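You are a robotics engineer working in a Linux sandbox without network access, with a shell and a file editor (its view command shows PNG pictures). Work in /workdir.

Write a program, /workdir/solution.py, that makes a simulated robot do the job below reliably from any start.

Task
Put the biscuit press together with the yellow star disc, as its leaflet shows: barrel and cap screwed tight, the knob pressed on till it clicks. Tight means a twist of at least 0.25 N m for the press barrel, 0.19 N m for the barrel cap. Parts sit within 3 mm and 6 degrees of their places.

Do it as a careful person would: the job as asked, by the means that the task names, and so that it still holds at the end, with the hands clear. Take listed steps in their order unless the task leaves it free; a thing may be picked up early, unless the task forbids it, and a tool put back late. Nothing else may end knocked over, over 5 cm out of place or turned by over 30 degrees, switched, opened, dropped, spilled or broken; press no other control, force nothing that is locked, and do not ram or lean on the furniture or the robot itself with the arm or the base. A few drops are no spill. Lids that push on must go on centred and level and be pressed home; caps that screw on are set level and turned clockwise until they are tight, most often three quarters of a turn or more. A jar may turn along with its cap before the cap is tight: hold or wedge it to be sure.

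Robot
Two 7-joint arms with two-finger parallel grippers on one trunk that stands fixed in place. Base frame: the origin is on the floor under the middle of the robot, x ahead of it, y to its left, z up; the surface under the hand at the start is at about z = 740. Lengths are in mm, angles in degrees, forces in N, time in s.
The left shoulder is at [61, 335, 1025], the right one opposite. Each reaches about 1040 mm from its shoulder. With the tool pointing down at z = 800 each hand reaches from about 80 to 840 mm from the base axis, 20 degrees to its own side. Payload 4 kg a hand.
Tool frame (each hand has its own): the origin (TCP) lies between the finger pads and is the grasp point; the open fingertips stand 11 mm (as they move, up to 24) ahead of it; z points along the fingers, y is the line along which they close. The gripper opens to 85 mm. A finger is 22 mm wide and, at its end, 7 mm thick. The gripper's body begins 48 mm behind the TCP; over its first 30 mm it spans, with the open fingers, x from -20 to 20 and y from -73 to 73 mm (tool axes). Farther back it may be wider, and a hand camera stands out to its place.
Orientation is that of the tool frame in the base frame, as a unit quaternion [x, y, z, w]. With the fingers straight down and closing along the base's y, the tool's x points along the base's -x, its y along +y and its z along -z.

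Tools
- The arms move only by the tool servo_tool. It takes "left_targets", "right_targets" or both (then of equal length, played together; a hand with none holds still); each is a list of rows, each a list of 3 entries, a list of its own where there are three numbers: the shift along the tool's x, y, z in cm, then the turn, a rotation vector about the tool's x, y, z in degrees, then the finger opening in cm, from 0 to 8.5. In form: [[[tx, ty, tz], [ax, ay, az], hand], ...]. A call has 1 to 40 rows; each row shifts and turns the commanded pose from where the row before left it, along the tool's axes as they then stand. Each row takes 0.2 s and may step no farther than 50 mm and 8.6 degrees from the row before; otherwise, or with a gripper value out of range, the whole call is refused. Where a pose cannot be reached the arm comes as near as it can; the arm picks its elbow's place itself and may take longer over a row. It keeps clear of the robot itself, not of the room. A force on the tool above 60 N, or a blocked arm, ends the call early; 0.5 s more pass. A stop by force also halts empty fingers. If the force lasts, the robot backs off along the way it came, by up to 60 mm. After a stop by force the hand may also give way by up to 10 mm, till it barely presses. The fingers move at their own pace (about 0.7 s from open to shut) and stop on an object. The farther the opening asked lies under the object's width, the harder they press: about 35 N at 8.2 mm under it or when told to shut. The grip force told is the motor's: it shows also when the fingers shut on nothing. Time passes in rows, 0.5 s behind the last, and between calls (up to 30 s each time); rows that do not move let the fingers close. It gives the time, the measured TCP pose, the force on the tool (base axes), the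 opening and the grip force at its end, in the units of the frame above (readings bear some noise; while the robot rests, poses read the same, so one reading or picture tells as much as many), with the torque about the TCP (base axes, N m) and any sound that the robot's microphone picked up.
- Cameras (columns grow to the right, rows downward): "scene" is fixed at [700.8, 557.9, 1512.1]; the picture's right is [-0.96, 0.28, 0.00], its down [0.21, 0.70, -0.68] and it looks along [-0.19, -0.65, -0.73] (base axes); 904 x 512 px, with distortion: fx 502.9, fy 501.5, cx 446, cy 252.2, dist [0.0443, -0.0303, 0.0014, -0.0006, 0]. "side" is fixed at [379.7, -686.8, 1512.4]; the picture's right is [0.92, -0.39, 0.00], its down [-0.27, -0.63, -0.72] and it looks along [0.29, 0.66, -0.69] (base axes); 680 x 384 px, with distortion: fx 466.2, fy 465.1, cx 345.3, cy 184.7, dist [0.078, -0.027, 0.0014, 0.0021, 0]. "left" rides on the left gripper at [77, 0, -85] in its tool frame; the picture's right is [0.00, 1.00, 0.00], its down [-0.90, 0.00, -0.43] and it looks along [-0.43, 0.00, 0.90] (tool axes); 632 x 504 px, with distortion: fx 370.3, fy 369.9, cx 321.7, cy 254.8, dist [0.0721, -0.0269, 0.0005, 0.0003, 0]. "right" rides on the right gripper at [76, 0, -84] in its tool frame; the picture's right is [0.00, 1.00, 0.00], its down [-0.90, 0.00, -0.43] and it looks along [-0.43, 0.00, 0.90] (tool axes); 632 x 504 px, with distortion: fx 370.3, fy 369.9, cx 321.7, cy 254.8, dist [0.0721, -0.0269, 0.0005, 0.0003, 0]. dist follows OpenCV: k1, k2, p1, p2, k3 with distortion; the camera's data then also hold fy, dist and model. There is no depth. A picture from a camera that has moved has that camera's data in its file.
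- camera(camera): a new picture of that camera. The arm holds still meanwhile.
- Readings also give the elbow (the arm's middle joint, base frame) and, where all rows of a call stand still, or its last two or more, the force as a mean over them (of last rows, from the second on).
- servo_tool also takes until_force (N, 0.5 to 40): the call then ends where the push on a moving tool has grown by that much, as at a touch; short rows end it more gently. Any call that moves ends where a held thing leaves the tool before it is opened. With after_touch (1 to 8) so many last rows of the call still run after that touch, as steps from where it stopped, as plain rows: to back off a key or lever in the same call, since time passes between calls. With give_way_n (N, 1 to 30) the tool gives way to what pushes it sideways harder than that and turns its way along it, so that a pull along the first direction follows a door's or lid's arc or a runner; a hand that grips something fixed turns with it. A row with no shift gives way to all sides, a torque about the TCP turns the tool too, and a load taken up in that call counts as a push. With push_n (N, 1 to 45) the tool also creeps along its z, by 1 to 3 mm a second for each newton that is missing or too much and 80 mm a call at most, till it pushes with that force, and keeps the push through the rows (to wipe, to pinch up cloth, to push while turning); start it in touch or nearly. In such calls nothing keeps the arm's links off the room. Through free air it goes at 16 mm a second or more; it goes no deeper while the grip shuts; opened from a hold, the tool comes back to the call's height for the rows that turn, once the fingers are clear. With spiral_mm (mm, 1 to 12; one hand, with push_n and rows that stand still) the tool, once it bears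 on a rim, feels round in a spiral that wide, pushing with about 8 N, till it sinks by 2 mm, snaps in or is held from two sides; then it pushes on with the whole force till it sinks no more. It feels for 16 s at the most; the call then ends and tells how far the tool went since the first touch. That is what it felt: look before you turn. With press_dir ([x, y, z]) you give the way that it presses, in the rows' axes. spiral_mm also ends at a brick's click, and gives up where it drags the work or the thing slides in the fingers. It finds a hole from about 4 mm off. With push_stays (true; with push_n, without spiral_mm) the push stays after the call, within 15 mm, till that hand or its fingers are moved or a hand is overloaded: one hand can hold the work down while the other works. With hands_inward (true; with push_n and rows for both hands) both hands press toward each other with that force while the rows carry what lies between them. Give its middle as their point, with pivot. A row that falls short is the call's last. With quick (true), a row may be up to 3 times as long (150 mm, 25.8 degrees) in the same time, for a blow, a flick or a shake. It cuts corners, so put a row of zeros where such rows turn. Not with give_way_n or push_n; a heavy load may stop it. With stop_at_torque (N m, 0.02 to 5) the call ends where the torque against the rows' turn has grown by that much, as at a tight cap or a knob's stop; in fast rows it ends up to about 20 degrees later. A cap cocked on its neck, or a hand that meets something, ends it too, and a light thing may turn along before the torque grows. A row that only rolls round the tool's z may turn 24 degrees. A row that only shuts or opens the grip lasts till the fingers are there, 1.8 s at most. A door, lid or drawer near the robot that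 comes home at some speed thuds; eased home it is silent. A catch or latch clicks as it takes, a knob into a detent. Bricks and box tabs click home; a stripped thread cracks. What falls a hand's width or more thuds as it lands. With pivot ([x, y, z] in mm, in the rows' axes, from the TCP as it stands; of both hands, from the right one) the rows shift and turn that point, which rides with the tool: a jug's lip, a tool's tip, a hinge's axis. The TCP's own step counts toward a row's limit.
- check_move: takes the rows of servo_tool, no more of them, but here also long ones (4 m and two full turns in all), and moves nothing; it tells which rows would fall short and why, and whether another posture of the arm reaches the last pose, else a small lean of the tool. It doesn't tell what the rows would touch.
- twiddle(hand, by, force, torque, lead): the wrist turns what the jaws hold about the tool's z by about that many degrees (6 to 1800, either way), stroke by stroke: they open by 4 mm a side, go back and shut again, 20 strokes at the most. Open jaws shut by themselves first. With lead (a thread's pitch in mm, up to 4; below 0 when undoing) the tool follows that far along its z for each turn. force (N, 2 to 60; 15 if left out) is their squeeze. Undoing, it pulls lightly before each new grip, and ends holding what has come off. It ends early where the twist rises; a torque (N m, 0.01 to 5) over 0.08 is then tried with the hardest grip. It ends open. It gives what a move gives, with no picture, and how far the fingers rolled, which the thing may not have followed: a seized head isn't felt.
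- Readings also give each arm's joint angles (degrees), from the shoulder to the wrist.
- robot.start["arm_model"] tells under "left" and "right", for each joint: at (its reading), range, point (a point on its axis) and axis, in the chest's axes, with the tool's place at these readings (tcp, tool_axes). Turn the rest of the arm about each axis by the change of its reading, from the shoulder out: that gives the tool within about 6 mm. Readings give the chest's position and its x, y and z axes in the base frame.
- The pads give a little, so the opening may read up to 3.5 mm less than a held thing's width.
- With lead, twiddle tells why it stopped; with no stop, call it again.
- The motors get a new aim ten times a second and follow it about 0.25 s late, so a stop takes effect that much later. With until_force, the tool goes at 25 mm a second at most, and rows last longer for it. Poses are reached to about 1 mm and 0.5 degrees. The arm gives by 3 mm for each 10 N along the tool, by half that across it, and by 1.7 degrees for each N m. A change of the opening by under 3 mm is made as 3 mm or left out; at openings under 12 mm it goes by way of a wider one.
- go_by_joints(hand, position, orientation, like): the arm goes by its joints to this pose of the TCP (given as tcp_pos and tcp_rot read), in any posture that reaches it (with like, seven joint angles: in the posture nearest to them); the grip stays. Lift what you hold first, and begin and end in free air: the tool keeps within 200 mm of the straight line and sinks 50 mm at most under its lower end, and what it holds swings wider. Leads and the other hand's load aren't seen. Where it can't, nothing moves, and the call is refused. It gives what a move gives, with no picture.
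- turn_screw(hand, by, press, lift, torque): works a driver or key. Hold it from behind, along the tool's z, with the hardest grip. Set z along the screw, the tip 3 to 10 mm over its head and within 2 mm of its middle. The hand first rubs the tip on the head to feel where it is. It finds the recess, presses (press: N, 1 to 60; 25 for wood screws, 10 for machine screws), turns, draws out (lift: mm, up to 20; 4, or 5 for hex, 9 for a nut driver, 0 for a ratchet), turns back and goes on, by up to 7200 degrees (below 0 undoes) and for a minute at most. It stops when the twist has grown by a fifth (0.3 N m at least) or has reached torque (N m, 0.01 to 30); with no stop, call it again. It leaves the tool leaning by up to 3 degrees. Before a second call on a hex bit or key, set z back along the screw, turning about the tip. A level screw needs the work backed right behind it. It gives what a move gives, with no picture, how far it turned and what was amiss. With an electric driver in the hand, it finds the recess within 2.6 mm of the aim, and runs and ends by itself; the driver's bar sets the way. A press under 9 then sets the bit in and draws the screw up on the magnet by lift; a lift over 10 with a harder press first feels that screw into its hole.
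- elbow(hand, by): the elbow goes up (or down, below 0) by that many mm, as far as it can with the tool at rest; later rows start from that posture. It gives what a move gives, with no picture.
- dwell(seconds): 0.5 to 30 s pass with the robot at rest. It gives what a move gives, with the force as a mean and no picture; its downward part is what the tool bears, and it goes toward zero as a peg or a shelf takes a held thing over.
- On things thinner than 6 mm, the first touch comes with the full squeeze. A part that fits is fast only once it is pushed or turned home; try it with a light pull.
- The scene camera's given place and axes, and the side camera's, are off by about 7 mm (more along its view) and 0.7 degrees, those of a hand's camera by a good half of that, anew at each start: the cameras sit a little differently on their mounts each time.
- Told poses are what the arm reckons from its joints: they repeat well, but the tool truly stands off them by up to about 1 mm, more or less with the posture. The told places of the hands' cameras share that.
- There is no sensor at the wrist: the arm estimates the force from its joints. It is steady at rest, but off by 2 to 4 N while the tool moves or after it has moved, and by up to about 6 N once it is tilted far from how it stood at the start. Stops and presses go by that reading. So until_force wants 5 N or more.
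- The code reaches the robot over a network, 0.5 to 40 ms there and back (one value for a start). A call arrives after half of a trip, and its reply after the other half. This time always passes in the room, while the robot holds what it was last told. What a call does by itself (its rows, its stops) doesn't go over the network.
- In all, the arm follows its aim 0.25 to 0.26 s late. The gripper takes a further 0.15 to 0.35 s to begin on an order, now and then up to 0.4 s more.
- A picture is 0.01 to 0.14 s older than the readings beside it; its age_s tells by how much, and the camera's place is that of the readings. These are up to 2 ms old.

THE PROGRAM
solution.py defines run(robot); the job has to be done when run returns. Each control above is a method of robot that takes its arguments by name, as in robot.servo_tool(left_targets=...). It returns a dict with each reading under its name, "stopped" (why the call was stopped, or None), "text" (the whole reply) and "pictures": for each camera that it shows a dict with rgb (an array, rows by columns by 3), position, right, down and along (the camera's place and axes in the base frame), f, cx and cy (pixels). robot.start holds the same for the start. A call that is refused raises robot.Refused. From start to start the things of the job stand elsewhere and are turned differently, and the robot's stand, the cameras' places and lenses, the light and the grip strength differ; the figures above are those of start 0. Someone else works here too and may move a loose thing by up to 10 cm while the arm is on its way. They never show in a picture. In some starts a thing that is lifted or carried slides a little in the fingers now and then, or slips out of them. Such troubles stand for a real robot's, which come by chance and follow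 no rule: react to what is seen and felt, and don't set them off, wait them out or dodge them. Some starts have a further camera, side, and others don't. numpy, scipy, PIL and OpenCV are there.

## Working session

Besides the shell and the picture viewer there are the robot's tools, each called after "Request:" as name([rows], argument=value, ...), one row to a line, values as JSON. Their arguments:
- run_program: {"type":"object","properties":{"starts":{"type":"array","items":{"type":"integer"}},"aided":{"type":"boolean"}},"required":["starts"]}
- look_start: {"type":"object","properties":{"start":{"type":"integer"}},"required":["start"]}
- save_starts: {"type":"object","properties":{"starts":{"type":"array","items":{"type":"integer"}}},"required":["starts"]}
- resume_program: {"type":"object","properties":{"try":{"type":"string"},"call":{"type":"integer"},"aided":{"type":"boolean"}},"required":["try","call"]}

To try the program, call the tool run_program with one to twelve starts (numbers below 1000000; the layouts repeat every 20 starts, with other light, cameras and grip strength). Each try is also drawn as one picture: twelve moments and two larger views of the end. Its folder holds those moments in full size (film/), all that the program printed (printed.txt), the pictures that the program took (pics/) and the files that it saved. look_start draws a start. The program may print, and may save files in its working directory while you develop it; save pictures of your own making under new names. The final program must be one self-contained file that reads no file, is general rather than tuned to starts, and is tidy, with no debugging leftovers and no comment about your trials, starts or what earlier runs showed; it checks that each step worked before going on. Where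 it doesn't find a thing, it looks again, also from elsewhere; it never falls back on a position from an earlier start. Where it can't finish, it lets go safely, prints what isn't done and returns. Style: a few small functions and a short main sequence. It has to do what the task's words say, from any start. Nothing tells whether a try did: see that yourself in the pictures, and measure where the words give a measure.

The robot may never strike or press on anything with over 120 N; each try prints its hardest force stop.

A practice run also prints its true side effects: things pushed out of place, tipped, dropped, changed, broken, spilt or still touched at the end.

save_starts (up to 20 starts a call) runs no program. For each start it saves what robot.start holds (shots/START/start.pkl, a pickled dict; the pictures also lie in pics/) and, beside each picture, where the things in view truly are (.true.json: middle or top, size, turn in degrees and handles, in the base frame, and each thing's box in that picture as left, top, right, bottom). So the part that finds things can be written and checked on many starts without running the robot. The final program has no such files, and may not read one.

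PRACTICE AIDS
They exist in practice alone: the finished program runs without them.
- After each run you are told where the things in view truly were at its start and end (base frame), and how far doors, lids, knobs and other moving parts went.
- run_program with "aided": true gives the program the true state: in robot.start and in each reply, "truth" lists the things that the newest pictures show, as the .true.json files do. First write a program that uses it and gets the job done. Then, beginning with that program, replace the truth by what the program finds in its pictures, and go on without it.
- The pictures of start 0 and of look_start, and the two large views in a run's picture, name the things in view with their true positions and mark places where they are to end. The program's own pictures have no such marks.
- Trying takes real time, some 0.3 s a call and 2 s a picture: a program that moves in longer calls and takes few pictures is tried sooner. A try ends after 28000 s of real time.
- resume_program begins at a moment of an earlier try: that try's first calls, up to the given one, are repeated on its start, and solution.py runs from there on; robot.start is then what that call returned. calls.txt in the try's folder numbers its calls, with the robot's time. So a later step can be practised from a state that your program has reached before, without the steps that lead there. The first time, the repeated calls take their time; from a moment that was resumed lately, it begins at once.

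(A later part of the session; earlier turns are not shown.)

```bash
cd /workdir; ls; ls dev src; wc -l src/*; cat src/10_geometry.py
```

```text
dev
pics
runs
shots
solution.py
src
start0
dev:
all.py
build.sh
cam.py
data.py
ed.py
footer.py
layouts.py
lg.sh
lib0.py
load.py
m1.png
m2.png
m3.png
mont.py
s1.txt
shape.py
t1.py
t2.py
t3.py
t4.py
t5.py
t6.py
v.py
v0.py

src:
10_geometry.py
20_vision.py
30_arm.py
40_table.py
50_handling.py
60_steps.py
  160 src/10_geometry.py
  270 src/20_vision.py
  155 src/30_arm.py
  193 src/40_table.py
  106 src/50_handling.py
  215 src/60_steps.py
 1099 total
"""Puts the biscuit press together: foot, yellow disc, barrel, plunger, cap, knob.

Lengths are in mm and angles in degrees. Poses are given in the base frame, lowered so
that the table is at z = 0. A part's pose is the middle of its underside, z along its axis.
"""
import copy
import functools
import itertools
from collections import namedtuple

import cv2
import numpy as np
from scipy.spatial.transform import Rotation

X, Y, UP = np.eye(3)
DOWN = np.diag([-1.0, 1.0, -1.0])


class Trouble(Exception):
    """A move or a step did not come out as meant."""


# ---------------------------------------------------------------- geometry

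def unit(v):
    return v / (np.linalg.norm(v) + 1e-12)


def flat(v):
    return np.asarray(v) * [1, 1, 0]


def spin(rotvec):
    return cv2.Rodrigues(np.radians(np.asarray(rotvec, float)))[0]


def rotvec_of(R):
    return Rotation.from_matrix(R).as_rotvec(degrees=True)


def angle(a, b):
    return np.degrees(np.arctan2(np.linalg.norm(np.cross(a, b)), a @ b))


def swing(a, b):
    """The rotation vector of the shortest turn from direction a to direction b."""
    return unit(np.cross(a, b)) * angle(a, b)


def bearing(v):
    return np.degrees(np.arctan2(v[1], v[0]))


class Pose:
    def __init__(self, p, R=np.eye(3)):
        self.p, self.R, self.axis = np.array(p, float), R, R[:, 2]

    def __matmul__(self, other):
        if isinstance(other, Pose):
            return Pose(self @ other.p, self.R @ other.R)
        return self.p + np.asarray(other) @ self.R.T

    def inv(self):
        return Pose(-self.R.T @ self.p, self.R.T)

    def shifted(self, v):
        return Pose(self.p + v, self.R)

    def turned(self, rotvec, about):
        turn = spin(rotvec)
        return Pose(about + turn @ (self.p - about), turn @ self.R)


# ---------------------------------------------------------------- the parts

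# pieces: convex bodies of revolution, as (height, radius) rings; hue: None for white or clear;
# grip: height at which it is held; over: how far the fingertips pass that point;
# seat: height of its underside in the finished press; rests: (tilt, height) on the table.
TEAL, YELLOW, ORANGE = (160, 200), (47, 66), (12, 26)
Part = namedtuple('Part', 'name hue pieces width grip over seat rests')
FOOT = Part('foot', TEAL, (((0, 28.75), (24.4, 28.75)),), 57.6, 12, 8, 0, ((0, 0),))
DISC = Part('yellow disc', YELLOW, (((0, 23.3), (5, 23.3)),), 46.3, 3.2, 2, 12, ((0, 19), (0, 0)))
BARREL = Part('barrel', None, (((0, 23.3), (115, 23.3)),), 46.5, 102, 10, 17, ((90, 23.3), (0, 0)))
PLUNGER = Part('plunger', None, (((0, 19.5), (10, 19.5)), ((10, 5), (136, 5)), ((136, 3.5), (147, 3.5))),
               10, 131, 8, 17, ((0, 0), (96.5, 18.3)))
CAP = Part('cap', TEAL, (((0, 28.4), (14, 28.4)), ((14, 10), (20, 10))), 56.8, 7, 5, 122, ((0, 0),))
KNOB = Part('knob', ORANGE, (((0, 12), (14, 12)), ((12, 12), (17, 18), (25, 18), (29, 15))),
            35.6, 21, 10, 154, ((0, 0),))
PARTS = (FOOT, DISC, BARREL, PLUNGER, CAP, KNOB)
END_FOR_END = Pose(UP * 115, spin(X * 180))


def height_of(part):
    return part.pieces[-1][-1][0]


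def radius_of(part):
    return max(r for piece in part.pieces for _, r in piece)


def middle_of(part, pose):
    return pose @ (UP * height_of(part) / 2)


def rings(piece, count=64):
    a = np.arange(count) * 2 * np.pi / count
    return np.concatenate([np.c_[r * np.cos(a), r * np.sin(a), np.full(count, z)] for z, r in piece])


@functools.cache
def body_of(part):
    """Points all over the part, about a centimetre apart."""
    levels = []
    for heights, radii in (np.transpose(piece) for piece in part.pieces):
        for z in np.linspace(heights[0], heights[-1], int(np.ptp(heights) / 12) + 2):
            levels.append((z, np.interp(z, heights, radii)))
    return rings(levels + [(height_of(part), radius_of(part) / 8)], 16)


def fingertip(opening):
    """How far the fingertips stand ahead of the TCP."""
    return np.interp(opening, [10, 36, 47, 58, 85], [24.2, 22.9, 21.5, 19.4, 11])


def hand_boxes(opening):
    """The hand as boxes (low corner, high corner) in the tool frame; the four finger boxes come first."""
    y, z = opening / 2, fingertip(opening)
    finger = [((-11, y, z - 14), (11, y + 8, z)), ((-14, y, z - 48), (14, y + 17, z - 14))]
    mirrored = [((a[0], -b[1], a[2]), (b[0], -a[1], b[2])) for a, b in finger]
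    knuckle = max(y + 31, 58)
    return np.array(finger + mirrored + [
        ((-20, y, -95), (20, knuckle, z - 42)), ((-20, -knuckle, -95), (20, -y, z - 42)),
        ((-20, -50, -100), (20, 50, -48)), ((-54, -20, -120), (0, 20, -82)),
        ((-40, -40, -310), (40, 40, -100)), ((35, -48, -170), (80, 48, -135)),
        ((70, -15, -115), (102, 15, -83))], float)


def corners(boxes):
    pick = np.array(list(itertools.product((False, True), repeat=3)))
    return np.where(pick, boxes[..., 1:, :], boxes[..., :1, :]).reshape(-1, 3)


def gap(boxes, tool, points):
    """The least distance between boxes that ride on the tool and points in the room."""
    local = (points[np.hypot(*(points - tool.p).T[:2]) < 260] - tool.p) @ tool.R
    out = np.maximum(boxes[:, :1] - local, local - boxes[:, 1:]).clip(0)
    return np.sqrt((out ** 2).sum(2).min(initial=1e4))


def overreach(boxes, tool):
    """How far the hand stands into the back of the table, where the leaflets lean."""
    x, _, z = (tool @ corners(boxes)).T
    return np.max((x - 0.3 * z - 745)[z < 290], initial=0)


def hand_turn(yaw, lean=0):
    """The tool's orientation: fingers down, leaned about the closing line, then turned about the vertical."""
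    return spin(UP * yaw) @ spin(Y * lean) @ DOWN
```

```bash
cd /workdir; cat src/20_vision.py src/30_arm.py
```

```text
# ---------------------------------------------------------------- seeing

def sample(image, uv):
    uv = np.atleast_3d(uv.astype(np.float32).T).T
    return cv2.remap(image, uv[..., 0], uv[..., 1], cv2.INTER_LINEAR, borderMode=cv2.BORDER_REPLICATE)


def camera_pose(picture, table):
    axes = np.array([picture['right'], picture['down'], picture['along']]).T
    return Pose(np.array(picture['position']) - UP * table, Rotation.from_matrix(axes).as_matrix())


class View:
    """One picture of a hand camera, with the camera's and the tool's pose."""

    def __init__(self, picture, arm):
        rgb = picture['rgb'].astype(np.float32)
        pixels = rgb[:300:4, ::4].reshape(-1, 3) + 1
        self.rgb = rgb / np.median(pixels / pixels.mean(1, keepdims=True), axis=0).astype(np.float32)
        self.told = camera_pose(picture, arm.table)
        self.camera, self.tool = self.told @ arm.camera_error, self.told @ arm.mount.inv()
        self.K = np.array([[picture['f'], 0, picture['cx']],
                           [0, picture.get('fy', picture['f']), picture['cy']], [0, 0, 1]])
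        self.dist = np.array(picture.get('dist', np.zeros(5)), float)
        self.doubt, self.maps = arm.camera_doubt, {}
        self.clear = np.zeros(rgb.shape[:2], np.uint8)
        self.clear[4:-22, 4:-4] = 1
        for box in hand_boxes(arm.opening)[:6]:
            self.hide(self.tool @ corners(np.maximum(box, [-99, -99, -40])))

    def project(self, points):
        q = (points - self.camera.p) @ self.camera.R
        x, y = np.moveaxis(q[..., :2] / np.maximum(q[..., 2:], 1), -1, 0).clip(-1.3, 1.3)
        k1, k2, p1, p2, k3 = self.dist
        r = x * x + y * y
        grow = 1 + r * (k1 + r * (k2 + r * k3))
        xy = np.stack([x * grow + 2 * p1 * x * y + p2 * (r + 2 * x * x),
                       y * grow + 2 * p2 * x * y + p1 * (r + 2 * y * y)], -1)
        return xy * self.K.diagonal()[:2] + self.K[:2, 2]

    def on_level(self, uv, z):
        """Where the ray through a pixel meets the height z."""
        ray = self.camera.R @ np.append(cv2.undistortPoints(uv.reshape(1, 1, 2), self.K, self.dist), 1)
        return self.camera.p + ray * (z - self.camera.p[2]) / ray[2]

    def hide(self, points):
        """Marks the picture as blocked by the convex body with these corners."""
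        hull = cv2.convexHull(self.project(points).round().astype(np.int32))
        cv2.fillConvexPoly(self.clear, hull, 0)

    def behind(self, things):
        """This view, blocked by the given (part, pose) pairs."""
        view = copy.copy(self)
        view.clear = self.clear.copy()
        for part, pose in things:
            for piece in part.pieces:
                view.hide(pose @ rings([(z, r + 1.5) for z, r in piece], 24))
        return view

    def shows(self, uv):
        return sample(self.clear, uv).reshape(uv.shape[:-1]) > 0

    def likeness(self, hue):
        """How much each pixel looks like a part of this hue, or like a pale one."""
        if hue not in self.maps:
            rgb = cv2.GaussianBlur(self.rgb, (0, 0), 0.7)
            low, high = rgb.min(2), rgb.max(2)
            if hue is None:
                self.maps[hue] = np.log(low + 20)
            else:
                hues = cv2.cvtColor(rgb, cv2.COLOR_RGB2HSV)[..., 0]
                self.maps[hue] = (high - low) / (high + 25) * np.exp(-0.5 * ((hues - hues.clip(*hue)) / 6) ** 2)
        return self.maps[hue]

    def from_above(self, image, z):
        """An image of this view, laid onto the grid of table spots at height z."""
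        uv = self.project(SPOTS + UP * z)
        return sample(image, uv), self.shows(uv)


CELL = 4
SPOTS = np.stack(np.meshgrid(np.arange(240, 880, CELL), np.arange(-560, 480, CELL), [0], indexing='ij'), -1)[:, :, 0]
Sight = namedtuple('Sight', 'pose score share')


def outline(view, part, pose, spacing=2.5):
    """Points of the part's silhouette (part frame) and their outward normals in the picture."""
    hulls = []
    for piece in part.pieces:
        points = rings(piece)
        uv = view.project(pose @ points).astype(np.float32)
        order = cv2.convexHull(uv, returnPoints=False)[:, 0]
        step = np.roll(uv[order], -1, 0) - uv[order]
        length = np.linalg.norm(step, axis=1) + 1e-6
        hulls.append((points[order], uv[order], step, length, step[:, ::-1] * [1, -1] / length[:, None]))
    found = []
    for points, uv, step, length, normal in hulls:
        ends = np.cumsum(length)
        along = np.arange(0, ends[-1], spacing)
        i = np.searchsorted(ends, along)
        part_way = (1 - (ends[i] - along) / length[i])[:, None]
        at = uv[i] + step[i] * part_way
        free = np.ones(len(at), bool)
        for _, other, _, _, out in hulls:
            if other is not uv:
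                free &= (at @ out.T - (other * out).sum(1)).max(1) > 2
        on_part = points[i] + (np.roll(points, -1, 0) - points)[i] * part_way
        found.append(np.c_[on_part, normal[i]][free])
    found = np.concatenate(found)
    return found[:, :3], found[:, 3:]


def edges(view, part, pose, reach):
    """Outline points and normals, the edge found by each, and whether it is seen and whether it is sharp."""
    points, normal = outline(view, part, pose)
    uv = view.project(pose @ points)
    steps = np.arange(-reach - 2.5, reach + 2.6, 0.5)
    lines = uv[:, None] + normal[:, None] * steps[:, None]
    level = sample(view.likeness(part.hue), lines)
    fall = level[:, 2:-8] - level[:, 8:-2]
    crest = (fall >= cv2.dilate(fall, np.ones((1, 5)))) & (fall > np.maximum(0.05, 0.25 * fall.max(1, keepdims=True)))
    crest[:, [0, -1]] = False
    best = np.argmax(crest * np.arange(fall.shape[1]), axis=1)
    each = np.arange(len(best))
    across = sample(view.rgb, lines)[each[:, None], best[:, None] + np.arange(11)]
    across = across - across[:, -2:].mean(1, keepdims=True)
    inner = across[:, :2].mean(1)
    inside = np.einsum('ijk,ik->ij', across, inner) / ((inner ** 2).sum(1, keepdims=True) + 1e-3)
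    offset = steps[best + 5] + ((inside.clip(-0.2, 1.2).sum(1) - 5.5) / 2).clip(-1, 1)
    seen = view.shows(uv - normal * 2)
    return points, normal, uv + normal * offset[:, None], seen, seen & crest.any(1)


def misfit(view, pose, points, normal, edge):
    return ((view.project(pose @ points) - edge) * normal).sum(1)


def solve(residuals, x, scale, rounds=3):
    """Robust least squares. x counts in standard deviations and is drawn to zero."""
    for _ in range(rounds):
        r = residuals(x)
        J = np.stack([(residuals(x + step) - r) / 0.01 for step in 0.01 * np.eye(len(x))], 1)
        weighted = J.T / (1 + (r / scale) ** 2)
        x = x - np.linalg.solve(weighted @ J + np.eye(len(x)), weighted @ r + x)
    return x


def fit(view, part, guess, slack, axes=np.eye(3), reach=5):
    """Fits the part's silhouette. slack: how far it may shift and turn along and about the given axes."""
    slack, x = np.array(slack, float), np.zeros(6)
    pivot = guess @ (UP * part.grip)

    def placed(x):
        return guess.turned(axes @ (x * slack)[3:], pivot).shifted(axes @ (x * slack)[:3])

    for reach in [reach] * (reach > 5) + [5, 3, 2]:
        points, normal, edge, seen, sharp = edges(view, part, placed(x), reach)
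        if sharp.sum() < 8:
            return Sight(guess, 0, seen.mean())
        found = points[sharp], normal[sharp], edge[sharp]
        x = solve(lambda x: misfit(view, placed(x), *found), x, reach / 3)
    good = np.abs(misfit(view, placed(x), *found)) < 1
    plausible = np.exp(-0.3 * max(np.abs(x).max() - 2.5, 0) ** 2)
    return Sight(placed(x), plausible * good.sum() / seen.sum(), seen.mean())


def slide(view, part, guess, radius):
    """Shifts the guess over the table, within radius, to where its outline best meets edges."""
    if ('slope', part.hue) not in view.maps:
        smooth = cv2.GaussianBlur(view.likeness(part.hue), (0, 0), 1.3)
        view.maps['slope', part.hue] = cv2.merge(np.gradient(smooth)[::-1])
    middle = middle_of(part, guess)
    scale = view.K[0, 0] / np.linalg.norm(middle - view.camera.p)
    points, normal = outline(view, part, guess, 5 * scale)
    steps = np.linspace(-radius * scale, radius * scale, 2 * int(min(radius * scale / 2, 20)) + 3)
    shifts = np.stack(np.meshgrid(steps, steps), -1).reshape(-1, 2)
    uv = view.project(guess @ points) + shifts[:, None]
    slope = sample(view.maps['slope', part.hue], uv) * view.shows(uv)[..., None]
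    outward = -np.einsum('ijk,jk->ij', slope, normal)
    along = np.abs(np.einsum('ijk,jk->ij', slope, normal[:, ::-1] * [1, -1]))
    strength = np.tanh((outward - along).clip(0) / 0.03).mean(1)
    best = np.argmax(strength)
    return strength[best], guess.shifted(view.on_level(view.project(middle) + shifts[best], middle[2]) - middle)


def has_colour(view, part, pose):
    """Whether the inside of the outline suits the part: its hue or none, and open only in the foot."""
    points, normal = outline(view, part, pose)
    within = view.project(pose @ points) - 2.5 * normal
    within = within[view.shows(within)]
    if len(within) < 10:
        return False
    if part.hue is None:
        rgb = sample(view.rgb, within)[0]
        return np.percentile(np.ptp(rgb, axis=1) / (rgb.max(1) + 25), 60) < 0.2
    if np.median(sample(view.likeness(part.hue), within)) < 0.22:
        return False
    if part not in (FOOT, CAP):
        return True
    inner, rim = (view.project(pose @ rings([ring])) for ring in ((13, 15), (part.pieces[0][1][0], 26.5)))
    teal = view.likeness(TEAL) * (view.rgb.max(2) + 25)
    inner, rim = (sample(teal, uv)[0][view.shows(uv)] for uv in (inner, rim))
    return min(len(inner), len(rim)) > 20 and (np.mean(inner < 0.5 * np.percentile(rim, 60)) > 0.2) == (part is FOOT)


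def in_view(view, part, pose):
    """The share of the part that the picture would show."""
    return view.shows(view.project(pose @ body_of(part))).mean()


def refit(view, part, guess, radius=12):
    """The part resting as in guess, but up to radius away from it."""
    if in_view(view, part, guess) < 0.3:
        return Sight(guess, 0, 0)
    lying = abs(guess.axis[2]) < 0.7
    slack = [10, 10, view.doubt, 0, 0, 8 * lying]
    sight = fit(view, part, slide(view, part, guess, radius)[1], slack, reach=5 + view.doubt / 2)
    ray = middle_of(part, sight.pose) - view.camera.p
    level = sight.pose.shifted(ray * (guess.p[2] - sight.pose.p[2]) / ray[2])
    return Sight(level, sight.score * has_colour(view, part, sight.pose), sight.share)


def blobs(view, part, count):
    """Spots on the table that stand out in the part's colour, the strongest first."""
    level, shown = view.from_above(view.likeness(part.hue), 15)
    weight = shown.astype(np.float32)
    near, wide = (cv2.GaussianBlur(level * weight, (0, 0), s / CELL) / (cv2.GaussianBlur(weight, (0, 0), s / CELL) + 1e-3)
                  for s in (13, 34))
    rise = (near - wide) * weight
    peak = (rise >= cv2.dilate(rise, np.ones((13, 13)))) & (rise > 0.03)
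    return SPOTS[peak][np.argsort(-rise[peak])][:count]


def search(view, part):
    """All places where this picture seems to show the part at rest, the likeliest first."""
    guesses = []
    for spot, (tilt, z) in itertools.product(blobs(view, part, 6 if part.hue else 14), part.rests):
        lying = 45 < tilt < 135
        back = min(height_of(part) / 2, part.pieces[0][-1][0] / 2)
        tries = []
        for yaw in range(0, 180 if part is BARREL else 360, 12) if lying else [0]:
            R = spin(UP * yaw) @ spin(Y * tilt)
            tries.append(slide(view, part, Pose(spot + UP * z - flat(R[:, 2]) * back, R), 15 + 0.4 * back * lying))
        guesses.append(max(tries, key=lambda t: t[0]))
    guesses.sort(key=lambda t: -t[0])
    sights = [refit(view, part, pose, 8) for strength, pose in guesses[:4] if strength > 0.2]
    return sorted((s for s in sights if s.share > 0.6), key=lambda s: -s.score)


def camera_error_from(sightings):
    """The offset of a camera from its told place that makes all (view, pose) sightings of the foot agree."""
    found = []
    for view, pose in sightings:
        points, normal, edge, _, sharp = edges(view, FOOT, fit(view, FOOT, pose, [10, 10, 10, 0, 0, 0], reach=9).pose, 2)
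        found.append((copy.copy(view), points[sharp], normal[sharp], edge[sharp]))
    middle = np.median([flat(pose.p) for _, pose in sightings], axis=0)

    def unpack(x):
        return Pose(x[:3] * [4, 4, 7], spin(x[3:6] * 0.4)), Pose(middle + [10 * x[6], 10 * x[7], 0])

    def residuals(x):
        error, foot = unpack(x)
        for view, *_ in found:
            view.camera = view.told @ error
        return np.concatenate([misfit(view, foot, *rest) / 4 for view, *rest in found])

    x = solve(residuals, solve(residuals, np.zeros(8), 10), 0.2)
    return *unpack(x), 4 * np.percentile(np.abs(residuals(x)), 85)


# ---------------------------------------------------------------- one arm

class Arm:
    WRIST, NEAREST, FARTHEST = 309.5, 335, 724

    def __init__(self, robot, side):
        self.robot, self.side, self.reply = robot, side, robot.start
        self.sign = 1 if side == 'left' else -1
        self.table, self.asked = 740.0, 85.0
        self.shoulder = np.array([61, 335 * self.sign, 1025 - self.table])
        self.mount = self.pose.inv() @ camera_pose(robot.start['pictures'][side], self.table)
        self.camera_error, self.camera_doubt = Pose([0, 0, 0]), 7
        self.part = self.hold = None

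    def read(self, name):
        return np.array(self.reply[f'{self.side}_{name}'], float)

    @property
    def pose(self):
        return Pose(self.read('tcp_pos') - UP * self.table, Rotation.from_quat(self.read('tcp_rot')).as_matrix())

    @property
    def opening(self):
        return float(self.read('gripper_width'))

    def grips(self, width):
        return width - 4 < self.opening < width + 3

    def boxes(self, opening=None):
        """The hand, with what it holds."""
        boxes = hand_boxes(self.asked if opening is None else opening)
        if not self.part:
            return boxes
        held = (self.hold @ body_of(self.part)).reshape(-1, 16, 3)
        return np.concatenate([hand_boxes(self.part.width), np.stack([held.min(1), held.max(1)], 1)])

    def look(self):
        return View(self.robot.camera(camera=self.side)['pictures'][self.side], self)

    def stretch(self, tool):
        return tool.p - self.WRIST * tool.axis - self.shoulder

    def roll(self, tool):
        """The wrist's roll: 0 with the camera toward the shoulder, growing the way that the wrist has room."""
        upright = spin(swing(tool.axis, -UP)) @ tool.R
        return (self.sign * (bearing(-upright[:, 0]) - bearing(tool.p - self.shoulder)) + 35) % 360 - 35

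    def bend(self, tool):
        """The angle between forearm and tool, with the elbow up."""
        out = self.stretch(tool)
        length = np.linalg.norm(out)
        droop = np.degrees(np.arccos(np.clip((314 ** 2 + length ** 2 - 420 ** 2) / (628 * length), -1, 1)))
        return angle(spin(unit(np.cross(UP, out)) * droop) @ out, tool.axis)

    def reaches(self, tool):
        return self.NEAREST < np.linalg.norm(self.stretch(tool)) < self.FARTHEST and 20 < self.roll(tool) < 300

    def effort(self, tool):
        """A rough price for taking this pose: travel, lean and joints near their ends count."""
        stretch, roll, bend = np.linalg.norm(self.stretch(tool)), self.roll(tool), self.bend(tool)
        return (np.linalg.norm(tool.p - self.pose.p) / 100 + abs(roll - self.roll(self.pose)) / 80 + abs(roll - 150) / 40
                + angle(tool.axis, -UP) / 3 + max(stretch - 670, 400 - stretch, 0) / 10 + max(40 - bend, bend - 95, 0) / 2)

    def drawn_in(self, tool):
        """The pose, pulled level toward the shoulder as far as the arm's length demands."""
        out = self.stretch(tool)
        over = np.linalg.norm(flat(out)) - np.sqrt((self.FARTHEST + 3) ** 2 - out[2] ** 2)
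        return tool.shifted(-unit(flat(out)) * max(over, 0))

    def between(self, start, goal, step, turn):
        """Poses from after start up to goal, turning the way round that the wrist can follow."""
        ends = []
        for tool in (start, goal):
            yaw = bearing(tool.p - self.shoulder) + self.sign * self.roll(tool)
            ends.append(np.r_[tool.p, yaw, rotvec_of(spin(-UP * yaw) @ tool.R @ DOWN)])
        change = ends[1] - ends[0]
        count = int(max(np.linalg.norm(change[:3]) / step, np.linalg.norm(change[3:]) / turn)) + 1
        way = [ends[0] + change * i / count for i in range(1, count)]
        return [self.drawn_in(Pose(x[:3], spin(UP * x[3]) @ spin(x[4:]) @ DOWN)) for x in way] + [goal]

    def rows(self, goals, step=38, turn=7.5, longest=(48, 8.4)):
        rows, last = [], self.pose
        for goal in goals:
            for pose in self.between(last, goal, step, turn):
                change, last = last.inv() @ pose, pose
                shift, rotvec = change.p, rotvec_of(change.R)
                count = int(max(np.linalg.norm(shift) / longest[0], np.linalg.norm(rotvec) / longest[1])) + 1
                for i in range(count):
                    rows.append([list(spin(rotvec * i / count).T @ shift / count / 10), list(rotvec / count), self.asked / 10])
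            rows.append([[0, 0, 0], [0, 0, 0], self.asked / 10])
        return rows

    def can(self, goals):
        rows = self.rows(goals, 140, 28, (999, 99))[:40]
        return 'every row is in reach' in self.robot.check_move(**{self.side + '_targets': rows})['text']

    def send(self, rows, **stops):
        """Plays the rows; tells whether they were stopped."""
        for i in range(0, len(rows), 40):
            self.reply = self.robot.servo_tool(**{self.side + '_targets': rows[i:i + 40]}, **stops)
            if self.part and not self.grips(self.part.width):
                raise Trouble(f'the {self.part.name} slipped out of the fingers')
            if self.reply['stopped']:
                return True
        return False

    def miss(self, goal):
        """How far the tool stands from the goal; a degree counts as 1.5 mm."""
        error = goal.inv() @ self.pose
        return max(np.linalg.norm(error.p), 1.5 * np.linalg.norm(rotvec_of(error.R)))

    def move(self, *goals, within=6, step=38, **stops):
        """Goes through the goals and trims the last one till the tool is within that many mm."""
        for _ in range(3):
            if self.send(self.rows(goals, step), **stops):
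                raise Trouble(f'the {self.side} arm was stopped: {self.reply["stopped"]}')
            goals = goals[-1:]
            if self.miss(goals[0]) > 25 or self.miss(goals[0]) < within:
                break
        if self.miss(goals[0]) > 8:
            raise Trouble(f'the {self.side} arm fell short')

    def rise(self, by):
        self.send(self.rows([self.drawn_in(self.pose.shifted(UP * by))], step=20))

    def touch(self, depth, force=6):
        """Lowers the tool till it meets something; tells whether it did."""
        return self.send(self.rows([self.pose.shifted(-UP * depth)], step=max(1.5, depth / 38)), until_force=force)

    def lower(self, expected, depth):
        """Lowers the tool till it bears, twice if it stops over the expected height; tells whether it got there."""
        end = self.pose.p[2] - depth
        self.touch(depth)
        if self.pose.p[2] > expected:
            self.touch(self.pose.p[2] - end)
        return self.pose.p[2] <= expected

    def torque(self):
        """The twist about the vertical that the tool bears at rest."""
        self.reply = self.robot.dwell(seconds=0.5)
        return self.read('ft_torque')[2]

    def fingers(self, opening):
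        self.asked = float(np.clip(opening, 0, 85))
        self.send([[[0, 0, 0], [0, 0, 0], self.asked / 10]])
        self.send([[[0, 0, 0], [0, 0, 0], self.asked / 10]])

    def let_go(self, opening):
        self.part = self.hold = None
        self.fingers(opening)

    def parking(self):
        return Pose([330, 410 * self.sign, 270], hand_turn(120 * self.sign))
```

```bash
cd /workdir; cat src/40_table.py src/50_handling.py
```

```text
# ---------------------------------------------------------------- the table: what is where, and the ways over it

LOOKOUTS = ((630, -240), (630, 130), (480, -60), (740, -60), (540, -400), (480, 240), (740, -330), (740, 260), (340, 0))
SURE = 0.68


def price(arm, tool, boxes, points):
    """The arm's effort for this pose, and more for coming near the points or the leaflets."""
    if not arm.reaches(tool) or (tool @ corners(boxes[:11]))[:, 2].min() < 0.5:
        return np.inf
    return arm.effort(tool) + 200 / (gap(boxes, tool, points) + 1) + overreach(boxes, tool) / 3


class Table:
    def __init__(self, robot):
        self.arms = [Arm(robot, 'left'), Arm(robot, 'right')]
        self.places, self.hints, self.fitted = {}, [], []
        self.clutter = np.zeros((0, 3))
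        self.together = False

    def other(self, arm):
        return self.arms[arm is self.arms[0]]

    def missing(self):
        elsewhere = [*self.places, *self.fitted, *(arm.part for arm in self.arms)]
        return [part for part in PARTS if part not in elsewhere]

    def lose(self, part, near):
        self.places.pop(part, None)
        self.hints.append(flat(near))

    def seat(self, part):
        return self.places[FOOT].shifted(UP * part.seat)

    def things(self, but=()):
        """(part, pose) of all parts on the table, the fitted ones included."""
        things = list(self.places.items()) + [(part, self.seat(part)) for part in self.fitted if FOOT in self.places]
        return [thing for thing in things if thing[0] not in but]

    def model(self, part):
        """What to look for: once the cap is on, it shows together with the foot."""
        if part is not FOOT or BARREL not in self.fitted:
            return part
        cap = tuple((z + CAP.seat, r) for z, r in CAP.pieces[0])
        return FOOT._replace(name='press', pieces=FOOT.pieces + (cap,) * (CAP in self.fitted))

    def obstacles(self, but=()):
        return np.concatenate([self.clutter] + [pose @ body_of(part) for part, pose in self.things(but)])

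    def unblocked(self, view, arm, part, pose):
        """The view without what stands between the camera and this part."""
        def distance(thing):
            return np.linalg.norm(middle_of(*thing) - view.camera.p)

        others = self.things([part] + self.fitted * (part is FOOT))
        held = [(arm.part, view.tool @ arm.hold)] if arm.part else []
        return view.behind(held + [thing for thing in others if distance(thing) < distance((part, pose))])

    def look(self, arm):
        """Takes a picture, brings the places of the parts in it up to date and drops those that are gone."""
        view = arm.look()
        for part, pose in list(self.places.items()):
            model, part_view = self.model(part), self.unblocked(view, arm, part, pose)
            if in_view(part_view, model, pose) < 0.7 or np.linalg.norm(pose.p - view.camera.p) > 450:
                continue
            sight = refit(part_view, model, pose, 15 + view.doubt)
            if sight.score < 0.5:
                sights = [s for s in search(part_view, model) if np.linalg.norm(s.pose.p - pose.p) < 190]
                sight = sights[0] if sights and sights[0].score > 0.85 else sight
            if sight.score > 0.6:
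                self.places[part] = sight.pose
            elif sight.score < 0.3:
                self.lose(part, pose.p)
        return view

    def see(self, arm, view, part, least=0.6):
        """The exact pose of a part that should be in this view."""
        if self.missing():
            raise Trouble(f'the {self.missing()[0].name} is no longer where it was')
        pose = self.places[part]
        sight = refit(self.unblocked(view, arm, part, pose), self.model(part), pose, 8 + 2 * view.doubt)
        if sight.score < least or sight.share < 0.3:
            self.lose(part, pose.p)
            raise Trouble(f'the {part.name} is not seen where it was')
        self.places[part] = sight.pose
        return sight.pose

    def find(self, arm, part, least=0.6):
        return self.see(arm, self.look(arm), part, least)

    def route(self, arm, goal, opening=None):
        """Up, over and down to the goal, no higher than the things on the way demand."""
        start, other, boxes = arm.pose, self.other(arm), arm.boxes(opening)
        hand = [np.linspace(corners(box)[:4], corners(box)[4:], 6).reshape(-1, 3) for box in other.boxes()]
        points = np.concatenate([self.obstacles(), other.pose @ np.concatenate(hand)])
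        floor = max([190 if part in (FOOT, PLUNGER, BARREL) else 60 for part in self.missing()], default=0)
        allowed = max(overreach(boxes, start), overreach(boxes, goal)) + 5
        for z in range(50, 400, 25):
            ends = [arm.drawn_in(tool.shifted(UP * max(z - tool.p[2], 0))) for tool in (start, goal)]
            if all(gap(boxes, tool, points) > 22 and (tool @ corners(boxes))[:, 2].min() > floor + 25
                   and overreach(boxes, tool) < allowed for tool in ends[:1] + arm.between(*ends, 25, 12)):
                break
        return [tool for tool, end in zip(ends, (start, goal)) if tool.p[2] > end.p[2] + 1] + [goal]

    def park(self, arm):
        if arm.miss(arm.parking()) > 30:
            arm.move(*self.route(arm, arm.parking()), within=25)

    def make_way(self, arm):
        if not self.together:
            self.park(self.other(arm))

    def go(self, arm, goal, opening=None):
        self.make_way(arm)
        way = self.route(arm, goal, max(arm.asked, opening or 0))
        if opening is not None:
            arm.asked = opening
        arm.move(*way)

    def choose(self, options, what):
        """The cheapest of the (price, arm, poses, ...) options whose poses the arm can really go through."""
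        for cost, arm, poses, *rest in sorted(options, key=lambda option: option[0])[:16]:
            if cost < np.inf:
                self.make_way(arm)
                if arm.can(self.route(arm, poses[0]) + list(poses[1:])):
                    return arm, poses, *rest
        raise Trouble(f'there is no way to {what}')

    def look_over(self, spot, earlier):
        """Looks at a spot from high up, from another side than the earlier views."""
        options = []
        for arm, yaw, lean in itertools.product(self.arms, range(0, 360, 20), (0, 15, -15, 30, -30)):
            R = hand_turn(yaw, lean)
            camera = np.r_[spot[:2], 0] - R @ unit(np.array([-0.28, 0, 1])) * 400
            tool = Pose(camera - R @ arm.mount.p, R)
            if arm.reaches(tool) and tool.p[2] > 240 and not overreach(arm.boxes(), tool):
                same = sum(max(150 - np.linalg.norm(camera - view.camera.p), 0) for view in earlier)
                options.append((arm.effort(tool) + same / 5 + 40 * bool(arm.part), arm, [tool]))
        arm, (tool,) = self.choose(options, 'look over the table')
        self.go(arm, tool, None if arm.part else 85)
        view = self.look(arm)
        return view.behind([(arm.part, view.tool @ arm.hold)] if arm.part else [])

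    def survey(self, views=()):
        """Looks for the missing parts till each shows at the same place in two pictures."""
        views, guesses = list(views), {part: [] for part in PARTS}
        spots = itertools.cycle(LOOKOUTS)
        for turn in range(24):
            unsure = [self.weigh(part, guesses[part], views) for part in self.missing()]
            if not self.missing():
                self.hints.clear()
                return self.note_clutter(views)
            unsure = [spot for spot in unsure if spot is not None and turn >= 2 and turn % 3]
            spot = self.hints.pop() if self.hints else unsure[0] if unsure else next(spots)
            views.append(self.look_over(np.clip(spot[:2], (330, -450), (760, 350)), views))
        raise Trouble(f'the {self.missing()[0].name} is nowhere to be seen')

    def weigh(self, part, guesses, views):
        """Tests all guesses for a part in all views. Places the part, or gives the spot worth another look."""
        model = self.model(part)
        for view in views:
            if ('searched', part) not in view.maps:
                view.maps['searched', part] = True
                guesses += [(s.pose, {}) for s in search(view, model) if s.score > 0.55 and not any(
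                    np.linalg.norm(flat(middle_of(part, s.pose) - middle_of(*thing))) < 25 for thing in self.things())]
        for (pose, sights), view in itertools.product(guesses, views):
            if view not in sights:
                sights[view] = refit(view, model, pose, 12 + 2 * view.doubt)
        support = [sum(s.share * (s.score - 0.5) for s in sights.values() if s.share > 0.6) for _, sights in guesses]
        if max(support, default=0) <= 0:
            return None
        pose, sights = guesses[np.argmax(support)]
        good = [s for s in sights.values() if s.share > 0.6 and s.score > SURE]
        if len(good) > 1:
            self.places[part] = max(good, key=lambda s: s.score * s.share).pose
            return None
        return middle_of(part, pose)

    def note_clutter(self, views):
        """Keeps the spots where something coloured lies that is no part of the press."""
        if len(self.clutter) or not views:
            return
        votes = np.zeros(SPOTS.shape[:2])
        for view in views:
            chroma, shown = view.from_above(np.ptp(view.rgb, axis=2) / (view.rgb.max(2) + 25), 15)
            votes += np.where(chroma > 0.17, 1, -0.9) * shown
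        spots = SPOTS[::2, ::2][cv2.morphologyEx(np.uint8(votes > 0), cv2.MORPH_OPEN, np.ones((3, 3)))[::2, ::2] > 0]
        for part, pose in self.things():
            body = pose @ body_of(part)
            spots = spots[np.linalg.norm(spots[:, None] - flat(body), axis=2).min(1) > (4 if part is DISC else 22)]
        self.clutter = spots + UP * 22 * (spots[:, :1] < 760) if len(spots) else spots


# ---------------------------------------------------------------- taking a part and putting it down

def stands(pose):
    return pose.axis[2] > 0.7


def grip_on(part, yaw, lean, height=None, over=None):
    """The tool's pose in the part's frame: fingers on both sides of the axis, leaned against it."""
    R = hand_turn(yaw, lean)
    return Pose(UP * (height or part.grip) - R[:, 2] * (fingertip(part.width) - (over or part.over)), R)


def grips_on(part, pose):
    """(extra price, grip) for all ways to take the part as it stands or lies."""
    if stands(pose):
        return [(0, grip_on(part, yaw, lean)) for yaw in range(0, 360, 10) for lean in (0, 8, -8, 16, -16, 26, -26)]
    shapes = [(part.grip, part.over)] if part is BARREL else [(70, 4), (45, 4)]
    grips = [(abs(lean) / 3 + abs(skew) / 2, grip_on(part, yaw + skew, lean, *shape)) for yaw, skew, lean, shape
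             in itertools.product((0, 180), (0, 8, -8), (35, -35, 48, -48, 60, -60), shapes)]
    return grips + [(extra, END_FOR_END @ grip) for extra, grip in grips if part is BARREL]


def pick(table, part):
    """Takes the part off the table and gives the arm that holds it."""
    opening, points = min(part.width + (16 if part is DISC else 26), 85), table.obstacles([part])
    options = []
    for arm, (extra, grip) in itertools.product(table.arms, grips_on(part, table.places[part])):
        tool = table.places[part] @ grip
        if not arm.part and tool.axis[2] < -0.3:
            cost = extra + price(arm, tool, hand_boxes(opening), points)
            options.append((cost, arm, [arm.drawn_in(tool.shifted(UP * 55)), tool], grip))
    arm, (above, _), grip = table.choose(options, f'take the {part.name}')
    table.go(arm, above, opening)
    tool = table.find(arm, part) @ grip
    arm.move(arm.drawn_in(tool.shifted(UP * 28)), within=2)
    arm.move(tool, step=5, within=1, until_force=10)
    again = table.find(arm, part, least=0.4) @ grip
    if arm.miss(again) > 5:
        raise Trouble(f'the {part.name} is not between the fingers')
    arm.fingers(part.width - 9)
    if not arm.grips(part.width):
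        raise Trouble(f'the fingers did not close on the {part.name}')
    hold = arm.pose.inv() @ table.places.pop(part)
    hold = hold @ END_FOR_END if part is BARREL and hold.axis[2] > 0 else hold
    arm.part, arm.hold = part, hold.shifted(-Y * (hold @ (UP * part.grip))[1])
    arm.rise(25)
    return arm


def measure_hold(arm, view):
    """Finds how the part now sits in the fingers."""
    part, tool = arm.part, view.tool
    held, best = tool @ arm.hold, Sight(None, 0, 0)
    for tilt, drop in itertools.product((0, 6, -6, 14, -14, 25, -25), (0, 6)):
        guess = held.turned(tool.R[:, 1] * tilt, held @ (UP * part.grip)).shifted(-UP * drop)
        sight = fit(view, part, guess, [4, 0.6, 4, 0.6, 5, 0.6], tool.R, reach=10)
        best = max(best, sight, key=lambda s: s.score)
        if best.score > 0.8:
            break
    if best.score < 0.4:
        raise Trouble(f'the {part.name} is not made out in the fingers')
    arm.hold = tool.inv() @ best.pose


def carrying(arm, spot, yaw):
    """The tool's pose that has the held part upright with its underside at the spot."""
    R = hand_turn(yaw) @ spin(swing(arm.hold.axis, -UP))
    return Pose(spot - R @ arm.hold.p, R)


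def free_spots(table, but=()):
    """(price, spot) for bare spots in front of the robot, the roomiest first."""
    points = flat(table.obstacles(but))
    spots = [np.array([x, y, 0.0]) for x in range(380, 600, 20) for y in range(-200, 201, 20)]
    room = [np.linalg.norm(points - spot, axis=1).min(initial=150) for spot in spots]
    return sorted(((1500 / (r + 1) + np.linalg.norm(spot - [460, 0, 0]) / 20, spot) for r, spot in zip(room, spots)),
                  key=lambda entry: entry[0])


def set_down(table, arm, spots):
    """Stands the held part upright on one of the (price, spot) entries."""
    part, points, options = arm.part, table.obstacles(), []
    for (extra, spot), yaw in itertools.product(spots, range(0, 360, 20)):
        tool = carrying(arm, spot + UP, yaw)
        options.append((extra + price(arm, tool, arm.boxes(), points), arm, [tool.shifted(UP * 25), tool], spot, yaw))
    _, (above, _), spot, yaw = table.choose(options, f'set the {part.name} down')
    table.go(arm, above)
    view = table.look(arm)
    if not arm.camera_doubt:
        measure_hold(arm, view)
    arm.move(carrying(arm, spot + UP * 18, yaw), within=1.5)
    arm.lower(arm.pose.p[2] - 16, 24)
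    table.places[part] = Pose(flat((arm.pose @ arm.hold).p))
    arm.let_go(part.width + 24)
    arm.rise(45)


def fetch(table, part):
    """Gives an arm that holds the part upright; a part that lies is first stood on the table."""
    arm = next((arm for arm in table.arms if arm.part is part), None) or pick(table, part)
    if angle(arm.hold.axis, -UP) > 30:
        set_down(table, arm, free_spots(table)[:40:2])
        arm = pick(table, part)
    return arm
```

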